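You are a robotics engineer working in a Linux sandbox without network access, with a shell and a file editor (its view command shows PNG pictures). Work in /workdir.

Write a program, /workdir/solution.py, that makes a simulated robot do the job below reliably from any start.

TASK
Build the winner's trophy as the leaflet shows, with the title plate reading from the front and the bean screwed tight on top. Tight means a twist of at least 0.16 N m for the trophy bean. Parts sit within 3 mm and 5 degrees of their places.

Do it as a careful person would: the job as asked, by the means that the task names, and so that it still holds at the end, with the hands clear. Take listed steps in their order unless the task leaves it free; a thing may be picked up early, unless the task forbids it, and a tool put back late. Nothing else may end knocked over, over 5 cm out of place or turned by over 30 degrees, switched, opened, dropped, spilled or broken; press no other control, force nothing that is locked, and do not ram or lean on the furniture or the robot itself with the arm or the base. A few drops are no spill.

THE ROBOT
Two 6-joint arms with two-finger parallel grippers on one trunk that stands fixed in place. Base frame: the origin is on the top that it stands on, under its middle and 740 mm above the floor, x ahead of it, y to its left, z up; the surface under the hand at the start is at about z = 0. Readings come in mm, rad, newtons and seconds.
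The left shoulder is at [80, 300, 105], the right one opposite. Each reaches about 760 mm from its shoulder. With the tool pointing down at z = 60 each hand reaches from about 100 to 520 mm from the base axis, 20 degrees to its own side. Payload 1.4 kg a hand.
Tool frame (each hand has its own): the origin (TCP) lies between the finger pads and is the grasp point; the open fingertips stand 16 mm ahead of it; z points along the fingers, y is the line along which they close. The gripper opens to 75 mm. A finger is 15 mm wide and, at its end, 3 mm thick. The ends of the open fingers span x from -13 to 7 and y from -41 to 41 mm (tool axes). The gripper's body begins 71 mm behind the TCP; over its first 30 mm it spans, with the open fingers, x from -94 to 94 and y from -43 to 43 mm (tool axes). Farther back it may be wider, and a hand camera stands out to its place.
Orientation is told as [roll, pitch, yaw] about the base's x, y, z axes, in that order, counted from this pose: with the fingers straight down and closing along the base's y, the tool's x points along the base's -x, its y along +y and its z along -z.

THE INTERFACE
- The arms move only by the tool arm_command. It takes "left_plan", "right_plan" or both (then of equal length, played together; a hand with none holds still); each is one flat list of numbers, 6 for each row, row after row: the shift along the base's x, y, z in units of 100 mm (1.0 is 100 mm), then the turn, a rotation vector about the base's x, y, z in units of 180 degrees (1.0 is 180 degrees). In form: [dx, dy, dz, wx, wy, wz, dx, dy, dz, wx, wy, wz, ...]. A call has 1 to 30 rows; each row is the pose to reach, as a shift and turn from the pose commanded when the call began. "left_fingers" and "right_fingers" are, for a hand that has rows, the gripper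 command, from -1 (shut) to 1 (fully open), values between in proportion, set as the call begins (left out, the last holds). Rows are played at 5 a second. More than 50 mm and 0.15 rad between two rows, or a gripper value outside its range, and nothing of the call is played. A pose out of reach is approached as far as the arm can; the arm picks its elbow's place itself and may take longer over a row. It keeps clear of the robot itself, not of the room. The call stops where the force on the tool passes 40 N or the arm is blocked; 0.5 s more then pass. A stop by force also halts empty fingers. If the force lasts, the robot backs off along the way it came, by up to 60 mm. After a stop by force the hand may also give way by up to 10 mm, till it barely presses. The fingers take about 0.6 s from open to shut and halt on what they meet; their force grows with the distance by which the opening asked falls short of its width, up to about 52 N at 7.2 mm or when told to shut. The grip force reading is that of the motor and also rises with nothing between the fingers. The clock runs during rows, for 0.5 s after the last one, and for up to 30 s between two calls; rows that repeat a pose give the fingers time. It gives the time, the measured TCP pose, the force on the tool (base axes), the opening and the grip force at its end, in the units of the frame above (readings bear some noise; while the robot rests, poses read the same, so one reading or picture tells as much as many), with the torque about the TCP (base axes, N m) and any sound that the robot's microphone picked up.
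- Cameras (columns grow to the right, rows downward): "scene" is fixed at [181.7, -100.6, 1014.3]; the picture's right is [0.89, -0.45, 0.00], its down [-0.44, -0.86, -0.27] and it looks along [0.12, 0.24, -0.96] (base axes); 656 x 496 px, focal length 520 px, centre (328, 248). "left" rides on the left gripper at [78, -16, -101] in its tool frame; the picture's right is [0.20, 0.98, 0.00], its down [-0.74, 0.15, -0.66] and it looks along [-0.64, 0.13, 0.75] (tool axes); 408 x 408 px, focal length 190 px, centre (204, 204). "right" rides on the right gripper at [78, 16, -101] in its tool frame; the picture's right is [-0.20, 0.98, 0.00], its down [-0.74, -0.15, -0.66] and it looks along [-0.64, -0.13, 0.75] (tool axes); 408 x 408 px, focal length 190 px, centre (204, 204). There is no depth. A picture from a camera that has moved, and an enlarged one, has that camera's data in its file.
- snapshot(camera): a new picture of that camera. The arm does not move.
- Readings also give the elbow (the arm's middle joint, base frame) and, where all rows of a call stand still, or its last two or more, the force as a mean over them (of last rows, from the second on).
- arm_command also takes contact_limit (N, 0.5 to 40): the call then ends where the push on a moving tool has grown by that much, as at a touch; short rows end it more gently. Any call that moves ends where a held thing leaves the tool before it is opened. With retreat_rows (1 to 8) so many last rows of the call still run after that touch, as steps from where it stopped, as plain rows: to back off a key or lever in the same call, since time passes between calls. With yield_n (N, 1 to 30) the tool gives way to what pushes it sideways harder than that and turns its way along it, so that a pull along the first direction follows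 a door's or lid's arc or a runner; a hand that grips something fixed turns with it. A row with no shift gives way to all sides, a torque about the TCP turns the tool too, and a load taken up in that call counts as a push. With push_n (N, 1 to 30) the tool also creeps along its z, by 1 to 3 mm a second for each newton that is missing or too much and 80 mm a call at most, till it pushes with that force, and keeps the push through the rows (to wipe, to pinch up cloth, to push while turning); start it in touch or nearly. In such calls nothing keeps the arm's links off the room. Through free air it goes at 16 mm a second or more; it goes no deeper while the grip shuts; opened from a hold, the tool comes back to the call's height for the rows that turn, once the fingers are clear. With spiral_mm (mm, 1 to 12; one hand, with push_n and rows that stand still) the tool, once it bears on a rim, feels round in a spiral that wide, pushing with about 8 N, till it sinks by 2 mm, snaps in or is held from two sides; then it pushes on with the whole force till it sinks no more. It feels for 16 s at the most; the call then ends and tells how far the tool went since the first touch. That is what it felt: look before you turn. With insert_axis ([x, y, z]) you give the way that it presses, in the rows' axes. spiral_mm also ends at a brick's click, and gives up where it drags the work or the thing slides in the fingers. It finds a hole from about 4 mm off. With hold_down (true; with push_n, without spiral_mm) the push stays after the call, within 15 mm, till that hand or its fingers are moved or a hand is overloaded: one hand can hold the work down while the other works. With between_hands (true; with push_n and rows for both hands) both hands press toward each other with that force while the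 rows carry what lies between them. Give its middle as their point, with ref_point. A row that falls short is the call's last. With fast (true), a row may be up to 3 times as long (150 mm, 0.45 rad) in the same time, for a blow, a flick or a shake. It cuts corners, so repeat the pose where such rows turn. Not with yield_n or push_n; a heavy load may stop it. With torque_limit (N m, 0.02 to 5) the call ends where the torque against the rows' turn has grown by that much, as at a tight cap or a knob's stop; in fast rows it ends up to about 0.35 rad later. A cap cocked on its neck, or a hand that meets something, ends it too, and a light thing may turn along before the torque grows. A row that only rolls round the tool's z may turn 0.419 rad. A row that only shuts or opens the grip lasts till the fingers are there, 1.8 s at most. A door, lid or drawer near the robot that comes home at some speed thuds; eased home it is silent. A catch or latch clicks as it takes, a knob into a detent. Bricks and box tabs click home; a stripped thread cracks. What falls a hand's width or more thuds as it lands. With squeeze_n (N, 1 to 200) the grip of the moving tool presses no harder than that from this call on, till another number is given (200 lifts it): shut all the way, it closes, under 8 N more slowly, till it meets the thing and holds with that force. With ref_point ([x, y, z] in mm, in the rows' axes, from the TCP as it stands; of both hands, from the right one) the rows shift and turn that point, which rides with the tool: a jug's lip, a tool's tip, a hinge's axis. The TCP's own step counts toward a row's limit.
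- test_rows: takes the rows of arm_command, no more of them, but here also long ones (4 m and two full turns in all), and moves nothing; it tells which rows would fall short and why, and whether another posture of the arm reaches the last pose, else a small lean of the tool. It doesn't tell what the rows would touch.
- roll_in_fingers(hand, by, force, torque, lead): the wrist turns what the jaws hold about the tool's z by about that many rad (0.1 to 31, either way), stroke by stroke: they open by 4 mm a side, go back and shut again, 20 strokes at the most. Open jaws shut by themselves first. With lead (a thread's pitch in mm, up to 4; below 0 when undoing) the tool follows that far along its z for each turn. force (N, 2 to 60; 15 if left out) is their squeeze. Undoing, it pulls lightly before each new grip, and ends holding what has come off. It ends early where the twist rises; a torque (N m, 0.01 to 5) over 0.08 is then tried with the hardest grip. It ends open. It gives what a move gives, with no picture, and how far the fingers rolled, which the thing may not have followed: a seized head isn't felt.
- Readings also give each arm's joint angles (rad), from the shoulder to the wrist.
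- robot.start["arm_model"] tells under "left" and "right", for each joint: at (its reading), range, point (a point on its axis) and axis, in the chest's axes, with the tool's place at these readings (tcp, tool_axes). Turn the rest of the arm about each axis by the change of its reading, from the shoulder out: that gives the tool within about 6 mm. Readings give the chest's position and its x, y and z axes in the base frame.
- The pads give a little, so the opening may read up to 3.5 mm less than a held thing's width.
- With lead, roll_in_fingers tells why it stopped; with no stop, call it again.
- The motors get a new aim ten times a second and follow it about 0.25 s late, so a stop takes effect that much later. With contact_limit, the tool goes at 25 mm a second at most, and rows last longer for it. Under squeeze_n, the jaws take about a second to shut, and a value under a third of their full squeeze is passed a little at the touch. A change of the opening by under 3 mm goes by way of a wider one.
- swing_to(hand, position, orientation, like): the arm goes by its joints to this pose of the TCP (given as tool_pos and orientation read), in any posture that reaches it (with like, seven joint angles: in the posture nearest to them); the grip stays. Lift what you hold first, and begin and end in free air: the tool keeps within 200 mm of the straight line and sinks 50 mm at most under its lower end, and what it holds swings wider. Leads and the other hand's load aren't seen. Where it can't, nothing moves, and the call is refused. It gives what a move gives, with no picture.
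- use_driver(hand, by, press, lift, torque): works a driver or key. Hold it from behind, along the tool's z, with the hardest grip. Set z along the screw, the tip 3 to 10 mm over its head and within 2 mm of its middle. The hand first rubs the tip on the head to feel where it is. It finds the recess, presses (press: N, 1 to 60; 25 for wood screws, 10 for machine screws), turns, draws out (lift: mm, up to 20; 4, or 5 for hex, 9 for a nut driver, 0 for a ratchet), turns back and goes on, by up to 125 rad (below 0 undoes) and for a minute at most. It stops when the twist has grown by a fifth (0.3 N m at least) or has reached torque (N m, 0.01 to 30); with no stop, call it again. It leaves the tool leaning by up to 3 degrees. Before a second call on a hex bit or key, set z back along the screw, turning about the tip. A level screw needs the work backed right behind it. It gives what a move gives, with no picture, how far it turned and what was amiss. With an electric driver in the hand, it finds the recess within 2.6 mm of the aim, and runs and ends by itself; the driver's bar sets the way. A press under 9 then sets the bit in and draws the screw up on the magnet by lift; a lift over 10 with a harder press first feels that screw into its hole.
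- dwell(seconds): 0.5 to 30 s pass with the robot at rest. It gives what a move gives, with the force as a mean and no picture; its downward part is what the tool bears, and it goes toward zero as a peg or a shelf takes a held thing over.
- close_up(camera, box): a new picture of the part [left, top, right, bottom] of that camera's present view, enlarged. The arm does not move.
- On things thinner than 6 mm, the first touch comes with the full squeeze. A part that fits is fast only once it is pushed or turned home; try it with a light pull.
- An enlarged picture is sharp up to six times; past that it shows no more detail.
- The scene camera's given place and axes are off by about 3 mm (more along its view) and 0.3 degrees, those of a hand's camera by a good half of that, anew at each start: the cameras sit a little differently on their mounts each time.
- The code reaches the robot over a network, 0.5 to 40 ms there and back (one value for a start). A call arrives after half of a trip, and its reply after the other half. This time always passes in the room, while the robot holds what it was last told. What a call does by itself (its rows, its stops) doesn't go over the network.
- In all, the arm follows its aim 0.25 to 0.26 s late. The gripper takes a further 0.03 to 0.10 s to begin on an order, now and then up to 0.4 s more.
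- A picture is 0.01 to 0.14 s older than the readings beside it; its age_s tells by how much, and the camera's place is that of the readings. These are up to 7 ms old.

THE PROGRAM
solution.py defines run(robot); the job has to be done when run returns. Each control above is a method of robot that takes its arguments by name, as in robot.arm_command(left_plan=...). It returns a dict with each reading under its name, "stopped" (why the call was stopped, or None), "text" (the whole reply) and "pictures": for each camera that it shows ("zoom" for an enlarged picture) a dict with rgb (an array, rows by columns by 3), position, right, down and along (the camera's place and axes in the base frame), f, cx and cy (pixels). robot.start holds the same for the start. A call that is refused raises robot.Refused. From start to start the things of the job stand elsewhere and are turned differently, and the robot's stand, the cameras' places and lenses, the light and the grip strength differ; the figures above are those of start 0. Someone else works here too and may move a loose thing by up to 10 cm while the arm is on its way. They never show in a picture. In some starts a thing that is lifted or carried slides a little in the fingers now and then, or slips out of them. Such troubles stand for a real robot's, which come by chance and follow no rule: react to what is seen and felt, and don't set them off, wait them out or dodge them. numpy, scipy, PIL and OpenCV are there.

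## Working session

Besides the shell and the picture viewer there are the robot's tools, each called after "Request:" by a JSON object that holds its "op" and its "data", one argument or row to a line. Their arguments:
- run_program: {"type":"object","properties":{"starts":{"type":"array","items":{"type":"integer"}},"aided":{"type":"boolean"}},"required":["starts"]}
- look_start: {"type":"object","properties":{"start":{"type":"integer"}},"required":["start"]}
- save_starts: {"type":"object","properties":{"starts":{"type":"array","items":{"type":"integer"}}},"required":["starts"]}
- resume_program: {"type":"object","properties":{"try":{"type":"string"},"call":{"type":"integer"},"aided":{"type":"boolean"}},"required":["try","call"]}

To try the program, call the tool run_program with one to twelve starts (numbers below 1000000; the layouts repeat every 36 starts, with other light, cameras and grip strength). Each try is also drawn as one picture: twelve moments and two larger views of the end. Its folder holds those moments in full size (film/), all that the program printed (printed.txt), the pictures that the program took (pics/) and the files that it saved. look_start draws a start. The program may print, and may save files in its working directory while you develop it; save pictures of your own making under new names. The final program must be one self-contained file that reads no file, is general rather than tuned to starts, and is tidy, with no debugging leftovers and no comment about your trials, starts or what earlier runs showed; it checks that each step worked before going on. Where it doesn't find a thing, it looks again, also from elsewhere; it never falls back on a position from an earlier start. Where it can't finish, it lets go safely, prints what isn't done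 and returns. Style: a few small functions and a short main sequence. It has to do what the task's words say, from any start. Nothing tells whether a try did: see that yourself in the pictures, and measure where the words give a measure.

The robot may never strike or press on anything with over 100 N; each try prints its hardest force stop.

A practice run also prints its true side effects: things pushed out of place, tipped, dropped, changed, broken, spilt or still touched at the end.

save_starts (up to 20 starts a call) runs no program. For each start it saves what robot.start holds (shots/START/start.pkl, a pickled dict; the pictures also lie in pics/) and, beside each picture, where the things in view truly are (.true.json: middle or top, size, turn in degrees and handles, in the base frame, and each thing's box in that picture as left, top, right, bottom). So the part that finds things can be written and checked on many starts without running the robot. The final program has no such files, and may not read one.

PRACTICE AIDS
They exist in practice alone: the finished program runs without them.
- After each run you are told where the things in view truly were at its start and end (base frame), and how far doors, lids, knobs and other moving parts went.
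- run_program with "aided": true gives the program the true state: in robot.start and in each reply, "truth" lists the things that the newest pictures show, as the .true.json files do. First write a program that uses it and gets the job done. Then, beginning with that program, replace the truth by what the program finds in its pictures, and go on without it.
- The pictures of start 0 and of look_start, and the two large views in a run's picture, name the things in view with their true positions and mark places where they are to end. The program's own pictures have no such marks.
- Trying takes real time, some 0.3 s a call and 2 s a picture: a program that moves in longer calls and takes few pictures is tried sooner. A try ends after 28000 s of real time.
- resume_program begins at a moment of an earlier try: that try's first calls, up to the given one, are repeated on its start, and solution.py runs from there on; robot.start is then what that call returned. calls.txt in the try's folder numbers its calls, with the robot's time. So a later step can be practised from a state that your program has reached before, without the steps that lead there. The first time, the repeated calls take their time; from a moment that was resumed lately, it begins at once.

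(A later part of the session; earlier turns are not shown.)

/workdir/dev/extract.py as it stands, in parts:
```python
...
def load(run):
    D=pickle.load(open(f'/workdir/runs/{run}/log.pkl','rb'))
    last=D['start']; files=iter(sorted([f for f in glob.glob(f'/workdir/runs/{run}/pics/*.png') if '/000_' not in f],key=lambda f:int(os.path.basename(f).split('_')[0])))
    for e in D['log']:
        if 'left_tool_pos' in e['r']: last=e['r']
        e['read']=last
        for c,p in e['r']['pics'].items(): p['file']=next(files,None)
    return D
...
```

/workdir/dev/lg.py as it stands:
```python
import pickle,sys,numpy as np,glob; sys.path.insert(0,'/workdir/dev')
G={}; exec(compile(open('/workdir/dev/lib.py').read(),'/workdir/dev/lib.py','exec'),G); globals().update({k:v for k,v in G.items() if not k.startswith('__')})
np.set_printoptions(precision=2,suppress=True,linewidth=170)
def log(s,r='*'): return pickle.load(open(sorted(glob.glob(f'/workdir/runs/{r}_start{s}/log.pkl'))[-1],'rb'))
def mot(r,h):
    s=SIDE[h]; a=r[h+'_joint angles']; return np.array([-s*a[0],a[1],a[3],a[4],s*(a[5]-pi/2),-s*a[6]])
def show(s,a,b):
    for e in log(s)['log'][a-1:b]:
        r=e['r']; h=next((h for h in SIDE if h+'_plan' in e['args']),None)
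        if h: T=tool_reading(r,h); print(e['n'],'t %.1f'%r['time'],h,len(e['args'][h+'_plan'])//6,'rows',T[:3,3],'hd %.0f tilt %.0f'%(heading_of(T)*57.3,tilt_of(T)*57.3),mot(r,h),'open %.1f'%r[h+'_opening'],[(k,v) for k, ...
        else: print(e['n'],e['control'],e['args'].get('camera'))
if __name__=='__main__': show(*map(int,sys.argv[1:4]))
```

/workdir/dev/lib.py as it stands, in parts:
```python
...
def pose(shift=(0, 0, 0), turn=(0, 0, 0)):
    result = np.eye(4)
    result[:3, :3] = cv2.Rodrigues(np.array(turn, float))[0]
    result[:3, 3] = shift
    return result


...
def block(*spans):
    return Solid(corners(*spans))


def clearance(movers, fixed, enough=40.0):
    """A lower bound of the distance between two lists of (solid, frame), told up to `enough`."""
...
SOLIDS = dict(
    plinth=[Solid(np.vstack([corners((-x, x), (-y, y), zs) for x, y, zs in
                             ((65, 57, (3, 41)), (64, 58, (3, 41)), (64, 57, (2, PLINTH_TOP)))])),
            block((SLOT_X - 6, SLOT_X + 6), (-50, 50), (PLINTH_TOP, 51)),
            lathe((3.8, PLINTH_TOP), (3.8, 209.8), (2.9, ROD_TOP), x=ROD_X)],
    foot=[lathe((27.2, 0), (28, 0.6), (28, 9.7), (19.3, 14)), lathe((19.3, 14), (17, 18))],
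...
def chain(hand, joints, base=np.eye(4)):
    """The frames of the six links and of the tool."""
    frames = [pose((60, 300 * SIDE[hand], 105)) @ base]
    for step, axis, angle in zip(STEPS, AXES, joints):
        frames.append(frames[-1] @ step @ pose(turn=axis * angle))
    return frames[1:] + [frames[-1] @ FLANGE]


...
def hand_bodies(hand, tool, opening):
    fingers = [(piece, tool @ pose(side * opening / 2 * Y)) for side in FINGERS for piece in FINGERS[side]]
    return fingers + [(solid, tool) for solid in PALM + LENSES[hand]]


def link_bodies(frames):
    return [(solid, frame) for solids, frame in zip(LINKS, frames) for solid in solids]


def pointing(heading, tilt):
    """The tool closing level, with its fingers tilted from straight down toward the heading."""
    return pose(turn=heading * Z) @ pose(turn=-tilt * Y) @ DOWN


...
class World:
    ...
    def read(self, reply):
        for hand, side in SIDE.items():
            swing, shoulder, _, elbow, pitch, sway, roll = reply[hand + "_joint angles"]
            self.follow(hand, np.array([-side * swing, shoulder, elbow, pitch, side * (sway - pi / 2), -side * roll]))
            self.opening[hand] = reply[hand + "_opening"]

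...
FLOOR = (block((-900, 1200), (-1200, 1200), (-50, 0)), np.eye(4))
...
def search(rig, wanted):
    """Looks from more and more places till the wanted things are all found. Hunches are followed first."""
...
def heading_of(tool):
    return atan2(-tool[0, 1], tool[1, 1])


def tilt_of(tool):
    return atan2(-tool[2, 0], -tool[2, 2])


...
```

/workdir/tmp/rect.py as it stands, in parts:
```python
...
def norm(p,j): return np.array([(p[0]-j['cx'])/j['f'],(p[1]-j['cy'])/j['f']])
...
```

```bash
cd /workdir && cat > dev/probe_an.py <<'EOF'
exec(open('/workdir/dev/lg.py').read().split('if __name__')[0])
import re,collections
out=pickle.load(open(glob.glob('/workdir/runs/032*/probe.pkl')[0],'rb'))
c=collections.Counter()
for h,T,j,t in out:
    m=re.search(r'\(row (\d): ([^;]*); short by ([\d.]+)',t); k=(m.group(1),m.group(2)) if m else t[:30]; c[k]+=1
    if m and 'body' in m.group(2): print(h,T[:3,3],'hd %.0f ti %.0f'%(heading_of(T)*57.3,tilt_of(T)*57.3),j,m.group(1),m.group(3))
print(c)
EOF
python dev/probe_an.py | sort | head -120
```

```text
Counter({'every row is in reach': 309, ('2', "the arm would meet the robot's body"): 167, ('1', 'joint 4 at its end (1 is at the shoulder)'): 21, ('1', "the arm would meet the robot's body"): 3})
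left [  7.18 169.44  12.  ] hd -113 ti 28 [-1.95 -0.88  2.8   0.73 -0.01  0.01] 2 116.0
left [  8.3  445.51  12.  ] hd 113 ti 35 [ 1.88 -0.98  2.86  0.65  0.05 -0.07] 2 120.0
left [ -0.98 431.93  12.  ] hd 76 ti 28 [ 2.22 -0.71  2.74  0.79 -0.38  0.83] 2 32.0
left [ -7.95 108.68  12.  ] hd -151 ti 0 [-2.03 -0.02  2.31  0.85 -0.    0.6 ] 1 35.0
left [ 11.94 125.53  12.  ] hd -112 ti 35 [-1.79 -0.78  2.82  0.49 -0.09  0.13] 2 112.0
left [ 12.7  440.64  30.  ] hd 116 ti 35 [ 1.81 -1.01  2.79  0.76  0.13 -0.18] 2 91.0
left [ 14.47 444.21  12.  ] hd 94 ti 35 [ 2.02 -0.97  2.85  0.68 -0.21  0.32] 2 129.0
left [ 14.95 121.77  60.  ] hd -121 ti 28 [-1.74 -0.64  2.54  0.78 -0.17  0.33] 2 33.0
left [ 15.07 111.36  12.  ] hd -37 ti 15 [-1.81 -0.25  2.48  0.8   0.24 -1.14] 2 4.0
left [ 31.59 174.99  12.  ] hd -82 ti 35 [-2.07 -1.08  2.86  0.85  0.35 -0.54] 2 86.0
left [ 32.5  455.11  12.  ] hd 50 ti 35 [ 2.11 -0.6   2.72  0.79 -0.57  1.18] 2 33.0
left [ 33.75 433.27  30.  ] hd 74 ti 15 [ 1.77 -0.6   2.61  0.9  -0.12  0.46] 2 67.0
left [ 37.33 169.7   12.  ] hd -130 ti 35 [-1.39 -0.96  2.83  0.84 -0.45  0.77] 2 105.0
left [ 43.53 413.37  12.  ] hd 70 ti 35 [ 2.14 -1.08  2.84  0.97 -0.47  0.82] 2 117.0
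left [ 44.55 477.59  12.  ] hd 80 ti 28 [ 1.73 -0.62  2.73  0.57 -0.16  0.3 ] 2 91.0
left [ 47.68 140.59  12.  ] hd -144 ti 28 [-1.43 -0.56  2.68  0.78 -0.43  1.04] 2 23.0
left [ 49.7  169.65  12.  ] hd -117 ti 28 [-1.49 -0.9   2.8   0.81 -0.25  0.49] 2 112.0
left [ 66.35 497.6   30.  ] hd 79 ti 35 [ 1.61 -0.69  2.73  0.51 -0.13  0.19] 2 78.0
left [ 71.89 452.22  12.  ] hd 115 ti 28 [ 1.33 -0.72  2.75  0.72  0.3  -0.62] 2 11.0
left [ 73.85 129.57  12.  ] hd -72 ti 28 [-1.56 -0.67  2.75  0.59  0.14 -0.26] 2 64.0
left [ 75.91 176.64  12.  ] hd -96 ti 15 [-1.44 -0.65  2.7   0.84 -0.06  0.23] 2 99.0
left [ 91.49 452.19  60.  ] hd 92 ti 35 [ 1.22 -0.94  2.66  0.84  0.22 -0.32] 2 45.0
left [ 92.79 152.65  12.  ] hd -77 ti 15 [-1.35 -0.51  2.64  0.74  0.   -0.01] 2 83.0
left [-22.43 134.95  12.  ] hd -126 ti 35 [-1.96 -0.75  2.81  0.48 -0.13  0.19] 2 108.0
left [-29.08 438.52  12.  ] hd 104 ti 15 [ 2.14 -0.43  2.6   0.72 -0.09  0.32] 2 69.0
left [-32.97 502.47  12.  ] hd 102 ti 35 [ 2.08 -0.5   2.73  0.33 -0.17  0.25] 2 12.0
left [-38.58 177.24  12.  ] hd -123 ti 28 [-2.28 -0.77  2.78  0.65  0.07 -0.12] 2 95.0
left [-39.42 456.2   12.  ] hd 144 ti 28 [ 2.04 -0.56  2.7   0.56  0.21 -0.42] 2 6.0
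left [102.85 188.55  30.  ] hd -53 ti 28 [-1.33 -1.    2.75  0.94  0.19 -0.36] 2 61.0
left [104.38 411.85  12.  ] hd 97 ti 15 [ 1.19 -0.66  2.7   0.87  0.12 -0.48] 2 62.0
left [104.46  42.89  12.  ] hd -127 ti 0 [-1.51  0.18  2.09  0.87 -0.    0.7 ] 2 82.0
left [105.26 173.8   12.  ] hd -77 ti 35 [-1.14 -1.13  2.87  0.79 -0.12  0.17] 2 136.0
left [105.37 198.41  12.  ] hd -51 ti 35 [-1.43 -1.24  2.87  0.98  0.31 -0.47] 2 88.0
left [107.16 452.97  12.  ] hd 7 ti 28 [ 1.51 -0.45  2.62  0.87 -0.48  1.36] 2 19.0
left [108.07 206.57  12.  ] hd -68 ti 15 [-1.1  -0.77  2.74  0.91 -0.02  0.09] 2 115.0
left [110.57 105.3   30.  ] hd -88 ti 28 [-1.26 -0.53  2.62  0.58 -0.13  0.25] 2 45.0
left [118.79 395.76  12.  ] hd 101 ti 28 [ 0.71 -0.87  2.78  0.98  0.42 -1.  ] 2 70.0
left [120.36 196.53  12.  ] hd -89 ti 28 [-0.82 -0.93  2.8   0.89 -0.32  0.67] 2 106.0
left [121.57 134.81  12.  ] hd -83 ti 35 [-1.1  -0.79  2.82  0.53 -0.2   0.29] 2 114.0
left [129.53  15.73  12.  ] hd -14 ti 35 [-1.53  0.06  2.26  0.63  0.58 -1.23] 2 124.0
left [130.46 461.97  60.  ] hd 49 ti 28 [ 1.24 -0.67  2.55  0.8  -0.18  0.34] 2 46.0
left [132.09 -10.06  30.  ] hd -29 ti 28 [-1.44  0.08  2.14  0.62  0.39 -0.88] 2 27.0
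left [138.14 412.33  12.  ] hd 14 ti 15 [ 0.97 -0.56  2.66  0.84 -0.17  0.71] 2 32.0
left [139.2 437.9  12. ] hd 54 ti 0 [ 1.03 -0.16  2.44  0.87 -0.    0.08] 2 37.0
left [140.55  24.97  12.  ] hd -13 ti 35 [-1.48  0.03  2.3   0.61  0.58 -1.19] 2 53.0
left [141.68 388.02  12.  ] hd 31 ti 28 [ 0.96 -0.99  2.82  0.87 -0.19  0.38] 2 120.0
left [143.94 449.03  12.  ] hd 61 ti 28 [ 1.05 -0.68  2.75  0.58  0.01 -0.02] 2 100.0
left [147.39 459.82  30.  ] hd 33 ti 28 [ 1.2  -0.59  2.64  0.68 -0.27  0.56] 2 41.0
left [147.42 185.05  12.  ] hd -89 ti 15 [-0.92 -0.52  2.65  0.81 -0.15  0.62] 2 34.0
left [148.45 256.51  12.  ] hd -25 ti 35 [-0.49 -1.41  2.87  1.07  0.03 -0.05] 2 137.0
left [151.14 154.78  60.  ] hd -57 ti 28 [-1.01 -0.72  2.57  0.8   0.01 -0.01] 2 52.0
left [152.53 455.2   60.  ] hd 35 ti 35 [ 1.22 -0.75  2.61  0.76 -0.33  0.52] 2 48.0
left [153.18 209.16  60.  ] hd -41 ti 35 [-0.82 -1.11  2.68  0.96  0.06 -0.08] 2 80.0
left [153.75 241.27  12.  ] hd 8 ti 15 [-0.56 -0.71  2.72  0.93  0.17 -0.68] 2 42.0
left [156.71 154.35  12.  ] hd -70 ti 28 [-0.92 -0.64  2.74  0.58 -0.14  0.27] 2 98.0
left [165.05 222.58  12.  ] hd -34 ti 35 [-0.67 -1.16  2.88  0.82  0.05 -0.07] 2 131.0
left [165.31 282.61  12.  ] hd 20 ti 35 [-0.65 -1.1   2.84  1.04  0.51 -0.92] 2 72.0
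left [167.57 136.29  30.  ] hd -71 ti 35 [-0.88 -0.69  2.72  0.53 -0.2   0.3 ] 2 76.0
left [173.08 433.96  12.  ] hd 41 ti 35 [ 0.94 -0.81  2.83  0.52 -0.13  0.18] 2 119.0
left [174.55 245.62  12.  ] hd -57 ti 35 [-0.06 -0.97  2.83  0.89 -0.48  0.84] 2 108.0
left [174.78 462.64  12.  ] hd 26 ti 35 [ 1.15 -0.56  2.74  0.48 -0.38  0.6 ] 2 23.0
left [179.3 148.3  12. ] hd -36 ti 35 [-1.02 -0.67  2.79  0.45  0.22 -0.33] 2 23.0
left [194.15 349.36  12.  ] hd 19 ti 28 [ 0.36 -0.87  2.8   0.72 -0.01  0.02] 2 119.0
left [194.33 256.57  12.  ] hd -34 ti 28 [-0.21 -0.85  2.79  0.74 -0.18  0.35] 2 116.0
left [198.66 313.19  12.  ] hd -41 ti 35 [ 0.51 -0.73  2.77  0.87 -0.57  1.14] 2 22.0
left [199.7  277.35  12.  ] hd -27 ti 15 [-0.16 -0.55  2.66  0.78 -0.08  0.3 ] 2 90.0
left [202.13 272.6   12.  ] hd -12 ti 35 [-0.17 -1.05  2.87  0.71 -0.03  0.04] 2 134.0
left [205.54 390.19  12.  ] hd 12 ti 35 [ 0.73 -0.79  2.82  0.57 -0.29  0.44] 2 111.0
left [205.99 265.5   30.  ] hd -18 ti 35 [-0.18 -1.01  2.79  0.75 -0.07  0.1 ] 2 116.0
left [212.67 424.18  60.  ] hd 36 ti 35 [ 0.71 -0.73  2.62  0.64 -0.04  0.06] 2 52.0
left [213.23 333.12  12.  ] hd 26 ti 28 [ 0.13 -0.76  2.77  0.66  0.15 -0.29] 2 76.0
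left [215.56 317.11  12.  ] hd -35 ti 35 [ 0.45 -0.7   2.76  0.74 -0.52  0.97] 2 20.0
left [215.83 333.55  12.  ] hd 19 ti 28 [ 0.17 -0.75  2.77  0.64  0.07 -0.14] 2 95.0
left [222.97 330.36  12.  ] hd -20 ti 35 [ 0.44 -0.75  2.79  0.64 -0.42  0.69] 2 82.0
left [226.55 306.27  30.  ] hd -24 ti 35 [ 0.27 -0.8   2.74  0.7  -0.37  0.59] 2 81.0
left [249.6 280.9  12. ] hd -21 ti 15 [-0.1  -0.31  2.53  0.67 -0.07  0.26] 2 24.0
left [37.44 83.43 60.  ] hd -46 ti 35 [-1.92 -0.4   2.43  0.81  0.54 -1.04] 2 5.0
left [58.42 98.15 12.  ] hd -92 ti 0 [-1.58  0.01  2.28  0.85 -0.    0.02] 2 101.0
left [67.11 92.88 12.  ] hd -158 ti 15 [-1.53 -0.18  2.43  0.8  -0.25  1.21] 2 20.0
left [91.48 92.17 12.  ] hd -162 ti 0 [-1.62 -0.08  2.37  0.85 -0.    1.21] 2 41.0
right [   1.52 -408.7    12.  ] hd -107 ti 35 [-2.23 -1.19  2.87  0.88  0.2  -0.3 ] 2 133.0
right [  -4.32 -158.6    12.  ] hd 142 ti 15 [ 2.   -0.47  2.62  0.76  0.12 -0.47] 2 63.0
right [  -7.07 -111.83   12.  ] hd 112 ti 0 [ 1.92  0.    2.29  0.85  0.   -0.03] 1 16.0
right [  10.57 -423.65   30.  ] hd -116 ti 35 [-1.9  -1.12  2.8   0.86 -0.07  0.1 ] 2 105.0
right [  19.46 -143.75   12.  ] hd 43 ti 35 [ 2.2  -0.46  2.66  0.86 -0.61  1.42] 2 31.0
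right [  34.57 -481.89   30.  ] hd -109 ti 35 [-1.62 -0.77  2.75  0.57 -0.16  0.23] 2 58.0
right [  35.69 -417.7    12.  ] hd -75 ti 15 [-1.78 -0.67  2.7   0.87  0.12 -0.45] 2 94.0
right [  36.56 -501.61   60.  ] hd -87 ti 28 [-1.73 -0.56  2.51  0.71  0.1  -0.18] 2 14.0
right [  36.97 -117.97   12.  ] hd 108 ti 28 [ 1.64 -0.6   2.72  0.54  0.11 -0.22] 2 91.0
right [  38.71 -120.52   12.  ] hd 98 ti 35 [ 1.68 -0.78  2.83  0.49  0.01 -0.02] 2 110.0
right [  48.72 -197.28   12.  ] hd 79 ti 35 [ 2.04 -1.27  2.86  1.05 -0.36  0.57] 2 78.0
right [  52.57 -515.61   12.  ] hd -87 ti 35 [-1.64 -0.56  2.75  0.34  0.07 -0.1 ] 2 72.0
right [  57.5  -131.66   60.  ] hd 96 ti 15 [ 1.59 -0.48  2.43  0.93  0.02 -0.09] 2 27.0
right [  6.   -90.91  12.  ] hd 150 ti 15 [ 1.82 -0.17  2.43  0.7   0.19 -0.78] 2 150.0
right [  69.76 -438.24   30.  ] hd -116 ti 28 [-1.32 -0.82  2.71  0.87 -0.31  0.65] 2 10.0
right [  71.3 -133.9   12. ] hd 69 ti 35 [ 1.66 -0.84  2.83  0.59 -0.26  0.39] 2 64.0
right [  80.03 -152.19   12.  ] hd 34 ti 28 [ 1.67 -0.63  2.71  0.81 -0.42  1.01] 2 31.0
right [  87.08 -177.72   12.  ] hd 95 ti 35 [ 1.1  -1.13  2.86  0.87  0.31 -0.48] 2 129.0
right [  88.24 -418.6    12.  ] hd -70 ti 35 [-1.44 -1.22  2.88  0.88  0.12 -0.17] 2 138.0
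right [  90.8  -427.86   12.  ] hd -109 ti 35 [-0.96 -0.93  2.82  0.86 -0.48  0.84] 2 49.0
right [  91.46 -424.13   12.  ] hd -53 ti 35 [-1.62 -1.06  2.85  0.86  0.38 -0.6 ] 2 127.0
right [  93.36 -519.74   12.  ] hd -51 ti 35 [-1.59 -0.43  2.67  0.41  0.38 -0.61] 2 15.0
right [  95.92 -385.8    12.  ] hd -63 ti 15 [-1.17 -0.85  2.75  0.97  0.02 -0.07] 2 123.0
right [  97.58 -120.     12.  ] hd 81 ti 35 [ 1.34 -0.76  2.82  0.47  0.05 -0.07] 2 111.0
right [ -10.35 -433.91   60.  ] hd -93 ti 28 [-2.2  -0.78  2.58  0.92  0.26 -0.52] 2 52.0
right [ -16.1  -411.03   12.  ] hd -98 ti 35 [-2.48 -0.98  2.84  0.82  0.41 -0.67] 2 116.0
right [ -21.41 -417.76   12.  ] hd -74 ti 28 [-2.43 -0.64  2.71  0.85  0.44 -1.08] 2 30.0
right [ -21.55 -151.65   12.  ] hd 107 ti 28 [ 2.14 -0.68  2.75  0.6  -0.13  0.25] 2 66.0
right [ -23.62 -404.1    12.  ] hd -93 ti 15 [-2.25 -0.58  2.67  0.84  0.15 -0.62] 2 53.0
right [ -35.09 -500.33   12.  ] hd -110 ti 35 [-2.05 -0.52  2.74  0.32  0.07 -0.1 ] 2 19.0
right [ 104.31 -388.73   12.  ] hd -32 ti 28 [-1.41 -1.04  2.81  1.04  0.36 -0.78] 2 103.0
right [ 104.63 -200.35   12.  ] hd 55 ti 35 [ 1.38 -1.29  2.87  0.99 -0.24  0.35] 2 106.0
right [ 106.61 -427.79   30.  ] hd -57 ti 35 [-1.39 -1.07  2.79  0.85  0.22 -0.33] 2 115.0
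right [ 107.21 -490.83   12.  ] hd -70 ti 35 [-1.37 -0.67  2.79  0.41  0.08 -0.12] 2 101.0
right [ 114.8  -175.44   30.  ] hd 98 ti 28 [ 0.96 -0.82  2.71  0.89  0.32 -0.68] 2 73.0
right [ 118.37 -434.92   12.  ] hd -71 ti 35 [-1.11 -1.03  2.87  0.7  -0.08  0.11] 2 121.0
right [ 121.75 -212.64   12.  ] hd 76 ti 35 [ 0.56 -1.2   2.86  1.02  0.41 -0.67] 2 129.0
right [ 124.16 -404.19   30.  ] hd -96 ti 35 [-0.57 -0.93  2.74  1.02 -0.54  1.02] 2 43.0
right [ 125.58 -118.07   12.  ] hd 87 ti 35 [ 1.1  -0.66  2.79  0.45  0.23 -0.34] 2 93.0
```

```bash
cd /workdir && cat > dev/probe_an.py <<'EOF'
exec(open('/workdir/dev/lg.py').read().split('if __name__')[0])
import re,collections
out=pickle.load(open(glob.glob('/workdir/runs/032*/probe.pkl')[0],'rb'))
R=[]
for h,T,j,t in out:
    m=re.search(r'\(row (\d): ([^;]*); short by ([\d.]+)',t)
    if m and 'body' not in m.group(2): continue
    fr=chain(h,j); hb=hand_bodies(h,fr[6],75); lb=link_bodies(fr); I=np.eye(4); st=SOLIDS['stand']
    f=[clearance(hb,lb[:1],80),clearance(hb,lb[1:2],80),clearance(lb[3:],lb[:1],80),clearance(hb+lb[1:],[(s,I) for s in st[:2]],80),clearance(hb+lb[1:],[(s,I) for s in st[2:]],80),clearance(hb,[FLOOR],80)]
    R.append((bool(m),f,h,T,j,float(m.group(3)) if m else 0))
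if __name__=='__main__':
  for b,f,h,T,j,s in sorted(R,key=lambda r:min(r[1][0]-7,r[1][1]-7,r[1][3],r[1][4])):
    mine=min(f[0]-7,f[1]-7,f[3],f[4])
    if b and mine>0 or not b and mine<0: print('BODY' if b else 'ok  ','%.0f'%mine,np.round(f),h,T[:3,3].round(),'hd %.0f ti %.0f'%(heading_of(T)*57.3,tilt_of(T)*57.3),j,s)
EOF
python dev/probe_an.py | cut -c1-170
```

```text
ok   -40 [ -3. -33.  36.  80.  52.  44.] left [198. 283.  60.] hd 22 ti 35 [-0.44 -0.93  2.64  0.99  0.44 -0.73] 0
ok   -34 [ -8. -27.  55.  42.  43.  14.] right [  56. -140.   30.] hd 70 ti 28 [ 1.71 -0.73  2.69  0.75 -0.22  0.44] 0
ok   -22 [ -2. -15.  40.  75.  44.  14.] right [ 138. -440.   30.] hd -86 ti 35 [-0.83 -0.84  2.75  0.73 -0.36  0.58] 0
ok   -19 [ 23. -12.  68.  80.  52.  14.] left [226. 341.  30.] hd 47 ti 28 [ 0.09 -0.63  2.65  0.74  0.32 -0.67] 0
ok   -18 [ 20. -11.  77.  80.  50.  -5.] right [ 148. -427.   12.] hd -15 ti 15 [-0.96 -0.47  2.62  0.79  0.17 -0.69] 0
ok   -17 [  6. -10.  80.  80.  49.  13.] left [124. 449.  30.] hd 87 ti 15 [ 1.17 -0.47  2.55  0.82  0.09 -0.33] 0
ok   -17 [ 17. -10.  80.  80.  52.  44.] left [188. 142.  60.] hd -36 ti 35 [-1.   -0.67  2.59  0.64  0.21 -0.3 ] 0
ok   -15 [25. -8. 46. 80. 31. -4.] left [205. 263.  12.] hd -69 ti 35 [ 0.15 -0.58  2.71  0.87 -0.59  1.31] 0
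ok   -14 [19. -7. 50. 80. 49. 14.] left [ 15. 461.  30.] hd 138 ti 35 [ 1.57 -0.74  2.72  0.73  0.44 -0.74] 0
ok   -12 [29. -5. 80. 80. 21. 13.] right [  24. -453.   30.] hd -59 ti 15 [-1.8  -0.48  2.55  0.88  0.18 -0.75] 0
ok   -12 [29. -5. 45. 80. 16. -4.] left [155. 420.  12.] hd 102 ti 35 [ 0.53 -0.62  2.73  0.82  0.58 -1.19] 0
ok   -11 [24. -4. 59. 66. 42. 14.] right [  57. -126.   30.] hd 128 ti 35 [ 1.31 -0.67  2.69  0.72  0.47 -0.82] 0
ok   -10 [15. -3. 68. 80. 49. 14.] left [215. 190.  30.] hd -65 ti 35 [-0.41 -0.64  2.69  0.61 -0.39  0.62] 0
ok   -10 [15. -3. 80. 31. 53. 44.] left [ 67. 108.  60.] hd -71 ti 28 [-1.61 -0.6   2.53  0.75  0.17 -0.33] 0
ok   -9 [ 8. -2. 68. 80. 48. -4.] left [244. 317.  12.] hd 21 ti 28 [ 0.02 -0.58  2.71  0.54  0.16 -0.31] 0
ok   -9 [26. -2. 70. 80. 42. -4.] left [138. 463.  12.] hd 96 ti 28 [ 0.99 -0.55  2.69  0.61  0.3  -0.63] 0
ok   -9 [38. -2. 47. 80. 31. -4.] right [ 206. -228.   12.] hd -16 ti 35 [ 0.79 -0.65  2.75  0.72 -0.53  0.98] 0
ok   -9 [17. -2. 80. 57. 53. 44.] left [127.  90.  60.] hd -79 ti 35 [-1.22 -0.6   2.57  0.56 -0.09  0.12] 0
ok   -9 [37. -2. 48. 80. 31. -4.] right [ 219. -277.   12.] hd -37 ti 35 [ 0.48 -0.63  2.74  0.74 -0.54  1.05] 0
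ok   -8 [23. -1. 80. 80. 53. 44.] left [148. 496.  60.] hd 42 ti 35 [ 1.3  -0.58  2.55  0.63 -0.31  0.48] 0
ok   -8 [18. -1. 80. 23. 53. 44.] left [81. 79. 60.] hd -93 ti 35 [-1.42 -0.59  2.57  0.56 -0.11  0.16] 0
ok   -8 [12. -1. 71. 36. 48. -4.] right [ -36. -140.   12.] hd 103 ti 28 [ 2.19 -0.56  2.71  0.54 -0.18  0.35] 0
ok   -8 [32. -1. 80. 80. 54. -5.] left [218. 243.  12.] hd -62 ti 15 [-0.35 -0.39  2.58  0.76 -0.17  0.71] 0
ok   -7 [80. 75. 80. -7. 56. -5.] left [61. 93. 12.] hd -8 ti 15 [-1.57 -0.17  2.42  0.85  0.26 -1.43] 0
ok   -7 [32.  0. 80. 80. 58. -5.] right [ 150. -461.   12.] hd -25 ti 15 [-1.06 -0.32  2.54  0.71  0.15 -0.62] 0
ok   -6 [21.  1. 80. 80. 55. 14.] left [130. 507.  30.] hd 57 ti 28 [ 1.3  -0.43  2.57  0.54 -0.14  0.28] 0
ok   -6 [ 1.  3. 39. 80. 31. -4.] left [177. 423.  12.] hd 71 ti 35 [ 0.6  -0.77  2.81  0.59  0.34 -0.54] 0
ok   -6 [17.  1. 68. 80. 49. 14.] right [ 237. -384.   30.] hd -46 ti 35 [-0.29 -0.66  2.71  0.55 -0.28  0.43] 0
ok   -5 [21.  2. 80. 80. 53. 44.] right [ 201. -476.   60.] hd -44 ti 35 [-0.94 -0.58  2.56  0.55  0.1  -0.14] 0
ok   -5 [35.  2. 51. 80. 31. -4.] left [229. 278.  12.] hd 31 ti 35 [-0.42 -0.65  2.75  0.66  0.49 -0.87] 0
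ok   -5 [22.  2. 55. 80. 20. -5.] left [151. 398.  12.] hd -10 ti 15 [ 0.82 -0.56  2.66  0.9  -0.22  0.97] 0
ok   -4 [31.  3. 80. 80. 55. 14.] left [242. 410.  30.] hd 3 ti 28 [ 0.65 -0.43  2.56  0.59 -0.26  0.53] 0
ok   -4 [80. 80. 80. -4. 66. 13.] right [ 82. -45.  30.] hd 136 ti 15 [ 1.48 -0.04  2.23  0.78  0.2  -0.87] 0
ok   -4 [21.  3. 80. 80. 44. -5.] right [  83. -471.   12.] hd -108 ti 15 [-1.44 -0.39  2.58  0.71 -0.11  0.44] 0
ok   -4 [40.  3. 52. 74. 31. -4.] left [132. 146.  12.] hd -24 ti 35 [-1.44 -0.63  2.74  0.68  0.51 -0.93] 0
ok   -3 [15.  4. 80. 28. 49. 14.] left [74. 81. 30.] hd -101 ti 35 [-1.41 -0.55  2.67  0.44 -0.2   0.29] 0
ok   -2 [15.  5. 80. 80. 52. 44.] left [159. 152.  60.] hd -29 ti 28 [-1.1  -0.63  2.53  0.83  0.27 -0.54] 0
ok   -2 [20.  5. 80.  9. 54. 44.] left [-37. 119.  60.] hd -144 ti 28 [-1.97 -0.51  2.48  0.74 -0.24  0.49] 0
ok   -2 [41.  5. 54. 56. 19. -4.] right [ -25. -150.   12.] hd 79 ti 35 [ 2.39 -0.62  2.74  0.66 -0.51  0.92] 0
ok   -2 [80. 80. 80. -2. 67. -4.] right [193. -22.  12.] hd 16 ti 35 [ 1.29  0.03  2.31  0.45 -0.5   0.91] 0
ok   -2 [42.  5. 68. 80. 31. -4.] left [189. 398.  12.] hd -24 ti 28 [ 0.89 -0.47  2.63  0.84 -0.47  1.27] 0
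ok   -1 [80. 80. 80. -1. 66. -4.] left [122. -18.  12.] hd -67 ti 28 [-1.41  0.05  2.28  0.34  0.11 -0.2 ] 0
ok   -1 [24.  6. 52. 48. 38. -4.] right [ -19. -140.   12.] hd 84 ti 35 [ 2.27 -0.66  2.77  0.58 -0.42  0.7 ] 0
ok   -1 [25.  6. 80. 80. 59. -5.] right [ 254. -334.   12.] hd 16 ti 15 [-0.18 -0.27  2.51  0.67  0.11 -0.44] 0
ok   -1 [41.  6. 72. 80. 31. -4.] left [169. 130.  12.] hd -25 ti 35 [-1.21 -0.53  2.72  0.48  0.41 -0.67] 0
ok   -1 [20.  6. 80. 80. 52. 44.] right [ 170. -438.   60.] hd -81 ti 28 [-0.76 -0.63  2.53  0.84 -0.29  0.6 ] 0
ok   -1 [36.  6. 65. 80. 31. -4.] right [ 251. -266.   12.] hd -23 ti 35 [ 0.4  -0.57  2.73  0.52 -0.42  0.69] 0
ok   -1 [42.  6. 80. 80. 54. 14.] left [141. 467.  30.] hd 23 ti 28 [ 1.28 -0.51  2.59  0.73 -0.37  0.82] 0
ok   -1 [29.  6. 78. 80. 40. -4.] left [222. 162.  12.] hd -69 ti 35 [-0.53 -0.49  2.71  0.43 -0.37  0.58] 0
ok   -0 [32.  7. 80. 80. 53. 44.] right [  85. -512.   60.] hd -104 ti 35 [-1.32 -0.6   2.57  0.62 -0.27  0.41] 0
BODY 1 [19.  8. 67. 80. 31. -4.] left [175. 463.  12.] hd 26 ti 35 [ 1.15 -0.56  2.74  0.48 -0.38  0.6 ] 23.0
BODY 1 [26.  8. 80. 35. 31. -4.] right [ 83. -82.  12.] hd 107 ti 35 [ 1.32 -0.48  2.71  0.38  0.3  -0.47] 15.0
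BODY 1 [77. 57. 80.  1. 34. -5.] left [ 15. 111.  12.] hd -37 ti 15 [-1.81 -0.25  2.48  0.8   0.24 -1.14] 4.0
BODY 1 [ 8. 13. 53. 80. 31. -4.] left [179. 148.  12.] hd -36 ti 35 [-1.02 -0.67  2.79  0.45  0.22 -0.33] 23.0
BODY 3 [10. 11. 51. 80. 31. -4.] right [ 154. -140.   12.] hd 37 ti 35 [ 1.21 -0.68  2.79  0.5  -0.31  0.48] 22.0
BODY 4 [80. 67. 80.  4. 56. 44.] left [37. 83. 60.] hd -46 ti 35 [-1.92 -0.4   2.43  0.81  0.54 -1.04] 5.0
BODY 5 [12. 20. 69. 80. 31. -4.] right [  53. -516.   12.] hd -87 ti 35 [-1.64 -0.56  2.75  0.34  0.07 -0.1 ] 72.0
BODY 6 [80. 74. 80.  6. 42. -5.] left [67. 93. 12.] hd -158 ti 15 [-1.53 -0.18  2.43  0.8  -0.25  1.21] 20.0
BODY 6 [13. 23. 67. 80. 31. -4.] right [ 141. -498.   12.] hd -68 ti 35 [-1.18 -0.57  2.76  0.34 -0.    0.  ] 73.0
BODY 9 [42. 16. 80. 80. 31. -4.] right [ 234. -428.   12.] hd -2 ti 35 [-0.83 -0.44  2.68  0.45  0.42 -0.69] 12.0
BODY 10 [18. 17. 77. 80. 31. -4.] left [-33. 502.  12.] hd 102 ti 35 [ 2.08 -0.5   2.73  0.33 -0.17  0.25] 12.0
BODY 11 [18. 22. 74. 80. 31. -4.] right [ -35. -500.   12.] hd -110 ti 35 [-2.05 -0.52  2.74  0.32  0.07 -0.1 ] 19.0
BODY 12 [41. 19. 80. 80. 31. -4.] right [  93. -520.   12.] hd -51 ti 35 [-1.59 -0.43  2.67  0.41  0.38 -0.61] 15.0
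```

```bash
cd /workdir && cat > dev/probe_fit.py <<'EOF'
__name__='x'
exec(open('/workdir/dev/probe_an.py').read())
R=[r for r in R if r[1][3]>15]
y=np.array([r[0] for r in R]); Ts=np.array([inv(chain(r[2],r[4])[0])@r[3] for r in R])  # tool in link 0
def score(d):
    o=np.argsort(d); c=np.cumsum(~y[o])+(y.sum()-np.cumsum(y[o])); i=c.argmin(); return c[i],d[o][i]
res=[]
for x in range(-120,20,8):
  for z in range(-200,0,8):
    for yy in (0,20,40):
      P=np.array([Ts@np.array([x,s*yy,z,1]) for s in(1,-1)])[...,:3]
      for bz in range(-120,40,10):
        for bx in (-20,0,20,40):
          d=norm(P-(bx,0,bz),axis=2).min(0); res.append((*score(d),x,yy,z,bx,bz))
res.sort(); print(len(y),y.sum()); [print(r) for r in res[:12]]
EOF
python dev/probe_fit.py; sed -n 1,200p start0/pics/000_scene.json | head -c 600
```

```text
434 147
(np.int64(37), np.float64(95.56156475524989), 16, 0, -128, 20, 20)
(np.int64(37), np.float64(113.2215565324321), 16, 0, -136, 0, 30)
(np.int64(37), np.float64(115.28500274107402), 16, 0, -128, 0, 20)
(np.int64(37), np.float64(134.50775183675222), 16, 0, -128, -20, 20)
(np.int64(38), np.float64(76.89478994385951), 16, 0, -128, 40, 20)
(np.int64(38), np.float64(93.71584532251042), 16, 0, -136, 20, 30)
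(np.int64(38), np.float64(97.04225202679213), 16, 0, -128, 20, 30)
(np.int64(38), np.float64(111.69825143727951), 16, 0, -152, 0, 30)
(np.int64(38), np.float64(116.26229562121907), 16, 0, -128, 0, 30)
(np.int64(38), np.float64(130.55535484804673), 16, 0, -136, -20, 30)
(np.int64(38), np.float64(130.97656391846354), 16, 0, -152, -20, 30)
(np.int64(38), np.float64(135.0428874086635), 16, 0, -128, -20, 30)
{"position": [181.7, -100.6, 1014.3], "right": [0.8913, -0.4533, 0.0], "down": [-0.4365, -0.8582, -0.2702], "along": [0.1225, 0.2408, -0.9628], "f": 519.5, "cx": 328.0, "cy": 248.0, "age_s": 0.031}
```

```bash
cd /workdir && cat > dev/probe_fit.py <<'EOF'
__name__='x'
exec(open('/workdir/dev/probe_an.py').read())
R=[r for r in R if min(r[1][0]-7,r[1][1]-7,r[1][3])>-3]
y=np.array([r[0] for r in R]); I=np.eye(4)
for a in (0,8,14,20):
  for h in (2,20,30,40,50):
    B=[(block((26-a,97+a),(s*300-100-a,s*300+100+a),(-9,h)),I) for s in(1,-1)]
    d=np.array([min(clearance(hand_bodies(r[2],r[3],75),B,80),r[1][0]-7,r[1][1]-7,r[1][3]) for r in R])
    print(a,h,'false ok',(y&(d>3)).sum(),np.round(d[y&(d>3)]),'lost',((~y)&(d<=3)).sum(),'of',(~y).sum())
T=pose((39,138,30))@pointing(radians(-177),radians(36))
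for a in (0,8,14,20): print(clearance(hand_bodies('left',T,75),[(block((26-a,97+a),(200-a,400+a),(-9,35)),I)],80))
EOF
python dev/probe_fit.py; python dev/lg.py 114 60 110 | grep -B3 -A1 reach | head -20
```

```text
0 2 false ok 9 [ 6.  4.  9. 11. 12.  5.  6. 10.  3.] lost 27 of 274
0 20 false ok 9 [ 6.  4.  9. 11. 12.  5.  6. 10.  3.] lost 27 of 274
0 30 false ok 9 [3. 4. 3. 3. 3. 3. 6. 3. 3.] lost 27 of 274
0 40 false ok 2 [4. 6.] lost 27 of 274
0 50 false ok 2 [4. 6.] lost 29 of 274
8 2 false ok 9 [ 6.  4.  9. 11. 12.  5.  6. 10.  3.] lost 27 of 274
8 20 false ok 9 [ 6.  4.  9. 11. 12.  5.  6. 10.  3.] lost 28 of 274
8 30 false ok 9 [3. 4. 3. 3. 3. 3. 6. 3. 3.] lost 28 of 274
8 40 false ok 2 [4. 6.] lost 32 of 274
8 50 false ok 2 [4. 6.] lost 34 of 274
14 2 false ok 9 [ 6.  4.  9. 11. 12.  5.  6. 10.  3.] lost 27 of 274
14 20 false ok 9 [ 6.  4.  9. 11. 12.  5.  6. 10.  3.] lost 28 of 274
14 30 false ok 9 [3. 4. 3. 3. 3. 3. 6. 3. 3.] lost 29 of 274
14 40 false ok 2 [4. 6.] lost 35 of 274
14 50 false ok 2 [4. 6.] lost 43 of 274
20 2 false ok 9 [ 6.  4.  9. 11. 12.  5.  6. 10.  3.] lost 27 of 274
20 20 false ok 9 [ 6.  4.  9. 11. 12.  5.  6. 10.  3.] lost 29 of 274
20 30 false ok 9 [3. 4. 3. 3. 3. 3. 6. 3. 3.] lost 30 of 274
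20 40 false ok 2 [4. 6.] lost 40 of 274
20 50 false ok 2 [4. 6.] lost 51 of 274
2.483767162873939
0.5937071664520559
0.5937071664520559
-3.004683728155584
92 t 123.8 left 28 rows [145.  123.3 155.7] hd -86 tilt 18 [-1.07 -0.37  1.99  1.26 -0.16  0.4 ] open 75.0 []
93 t 127.5 left 16 rows [ 42.  137.   93.5] hd -176 tilt 36 [-1.3  -0.39  2.29  1.37 -0.61  1.81] open 75.0 []
94 close_up left
95 t 129.2 left 5 rows [ 39.3 137.9  48.8] hd -177 tilt 36 [-1.31 -0.34  2.44  1.19 -0.62  1.81] open 75.0 [('left hand out of reach, approached as far as the arm can', "row 4 (row 4: the arm would meet the robot's body; short by 15.0 mm and 0.0 rad)")]
96 t 130.4 left 3 rows [ 39.5 138.   47.8] hd -177 tilt 36 [-1.31 -0.33  2.44  1.18 -0.62  1.82] open 75.0 []
--
100 t 150.4 left 28 rows [127.3  76.6 156.9] hd -146 tilt 31 [-1.09 -0.37  2.02  1.23 -0.51  1.44] open 75.0 []
101 t 152.1 left 6 rows [ 41.3 132.3  95.8] hd -176 tilt 36 [-1.3  -0.37  2.27  1.37 -0.62  1.81] open 75.0 []
102 close_up left
103 t 153.8 left 5 rows [ 38.6 134.5  45. ] hd -177 tilt 37 [-1.31 -0.32  2.44  1.16 -0.62  1.82] open 75.0 [('left hand out of reach, approached as far as the arm can', "row 4 (row 4: the arm would meet the robot's body; short by 10.0 mm and 0.0 rad)")]
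104 t 154.9 left 3 rows [ 39.  134.8  44.8] hd -177 tilt 37 [-1.31 -0.32  2.44  1.16 -0.62  1.82] open 75.0 []
```

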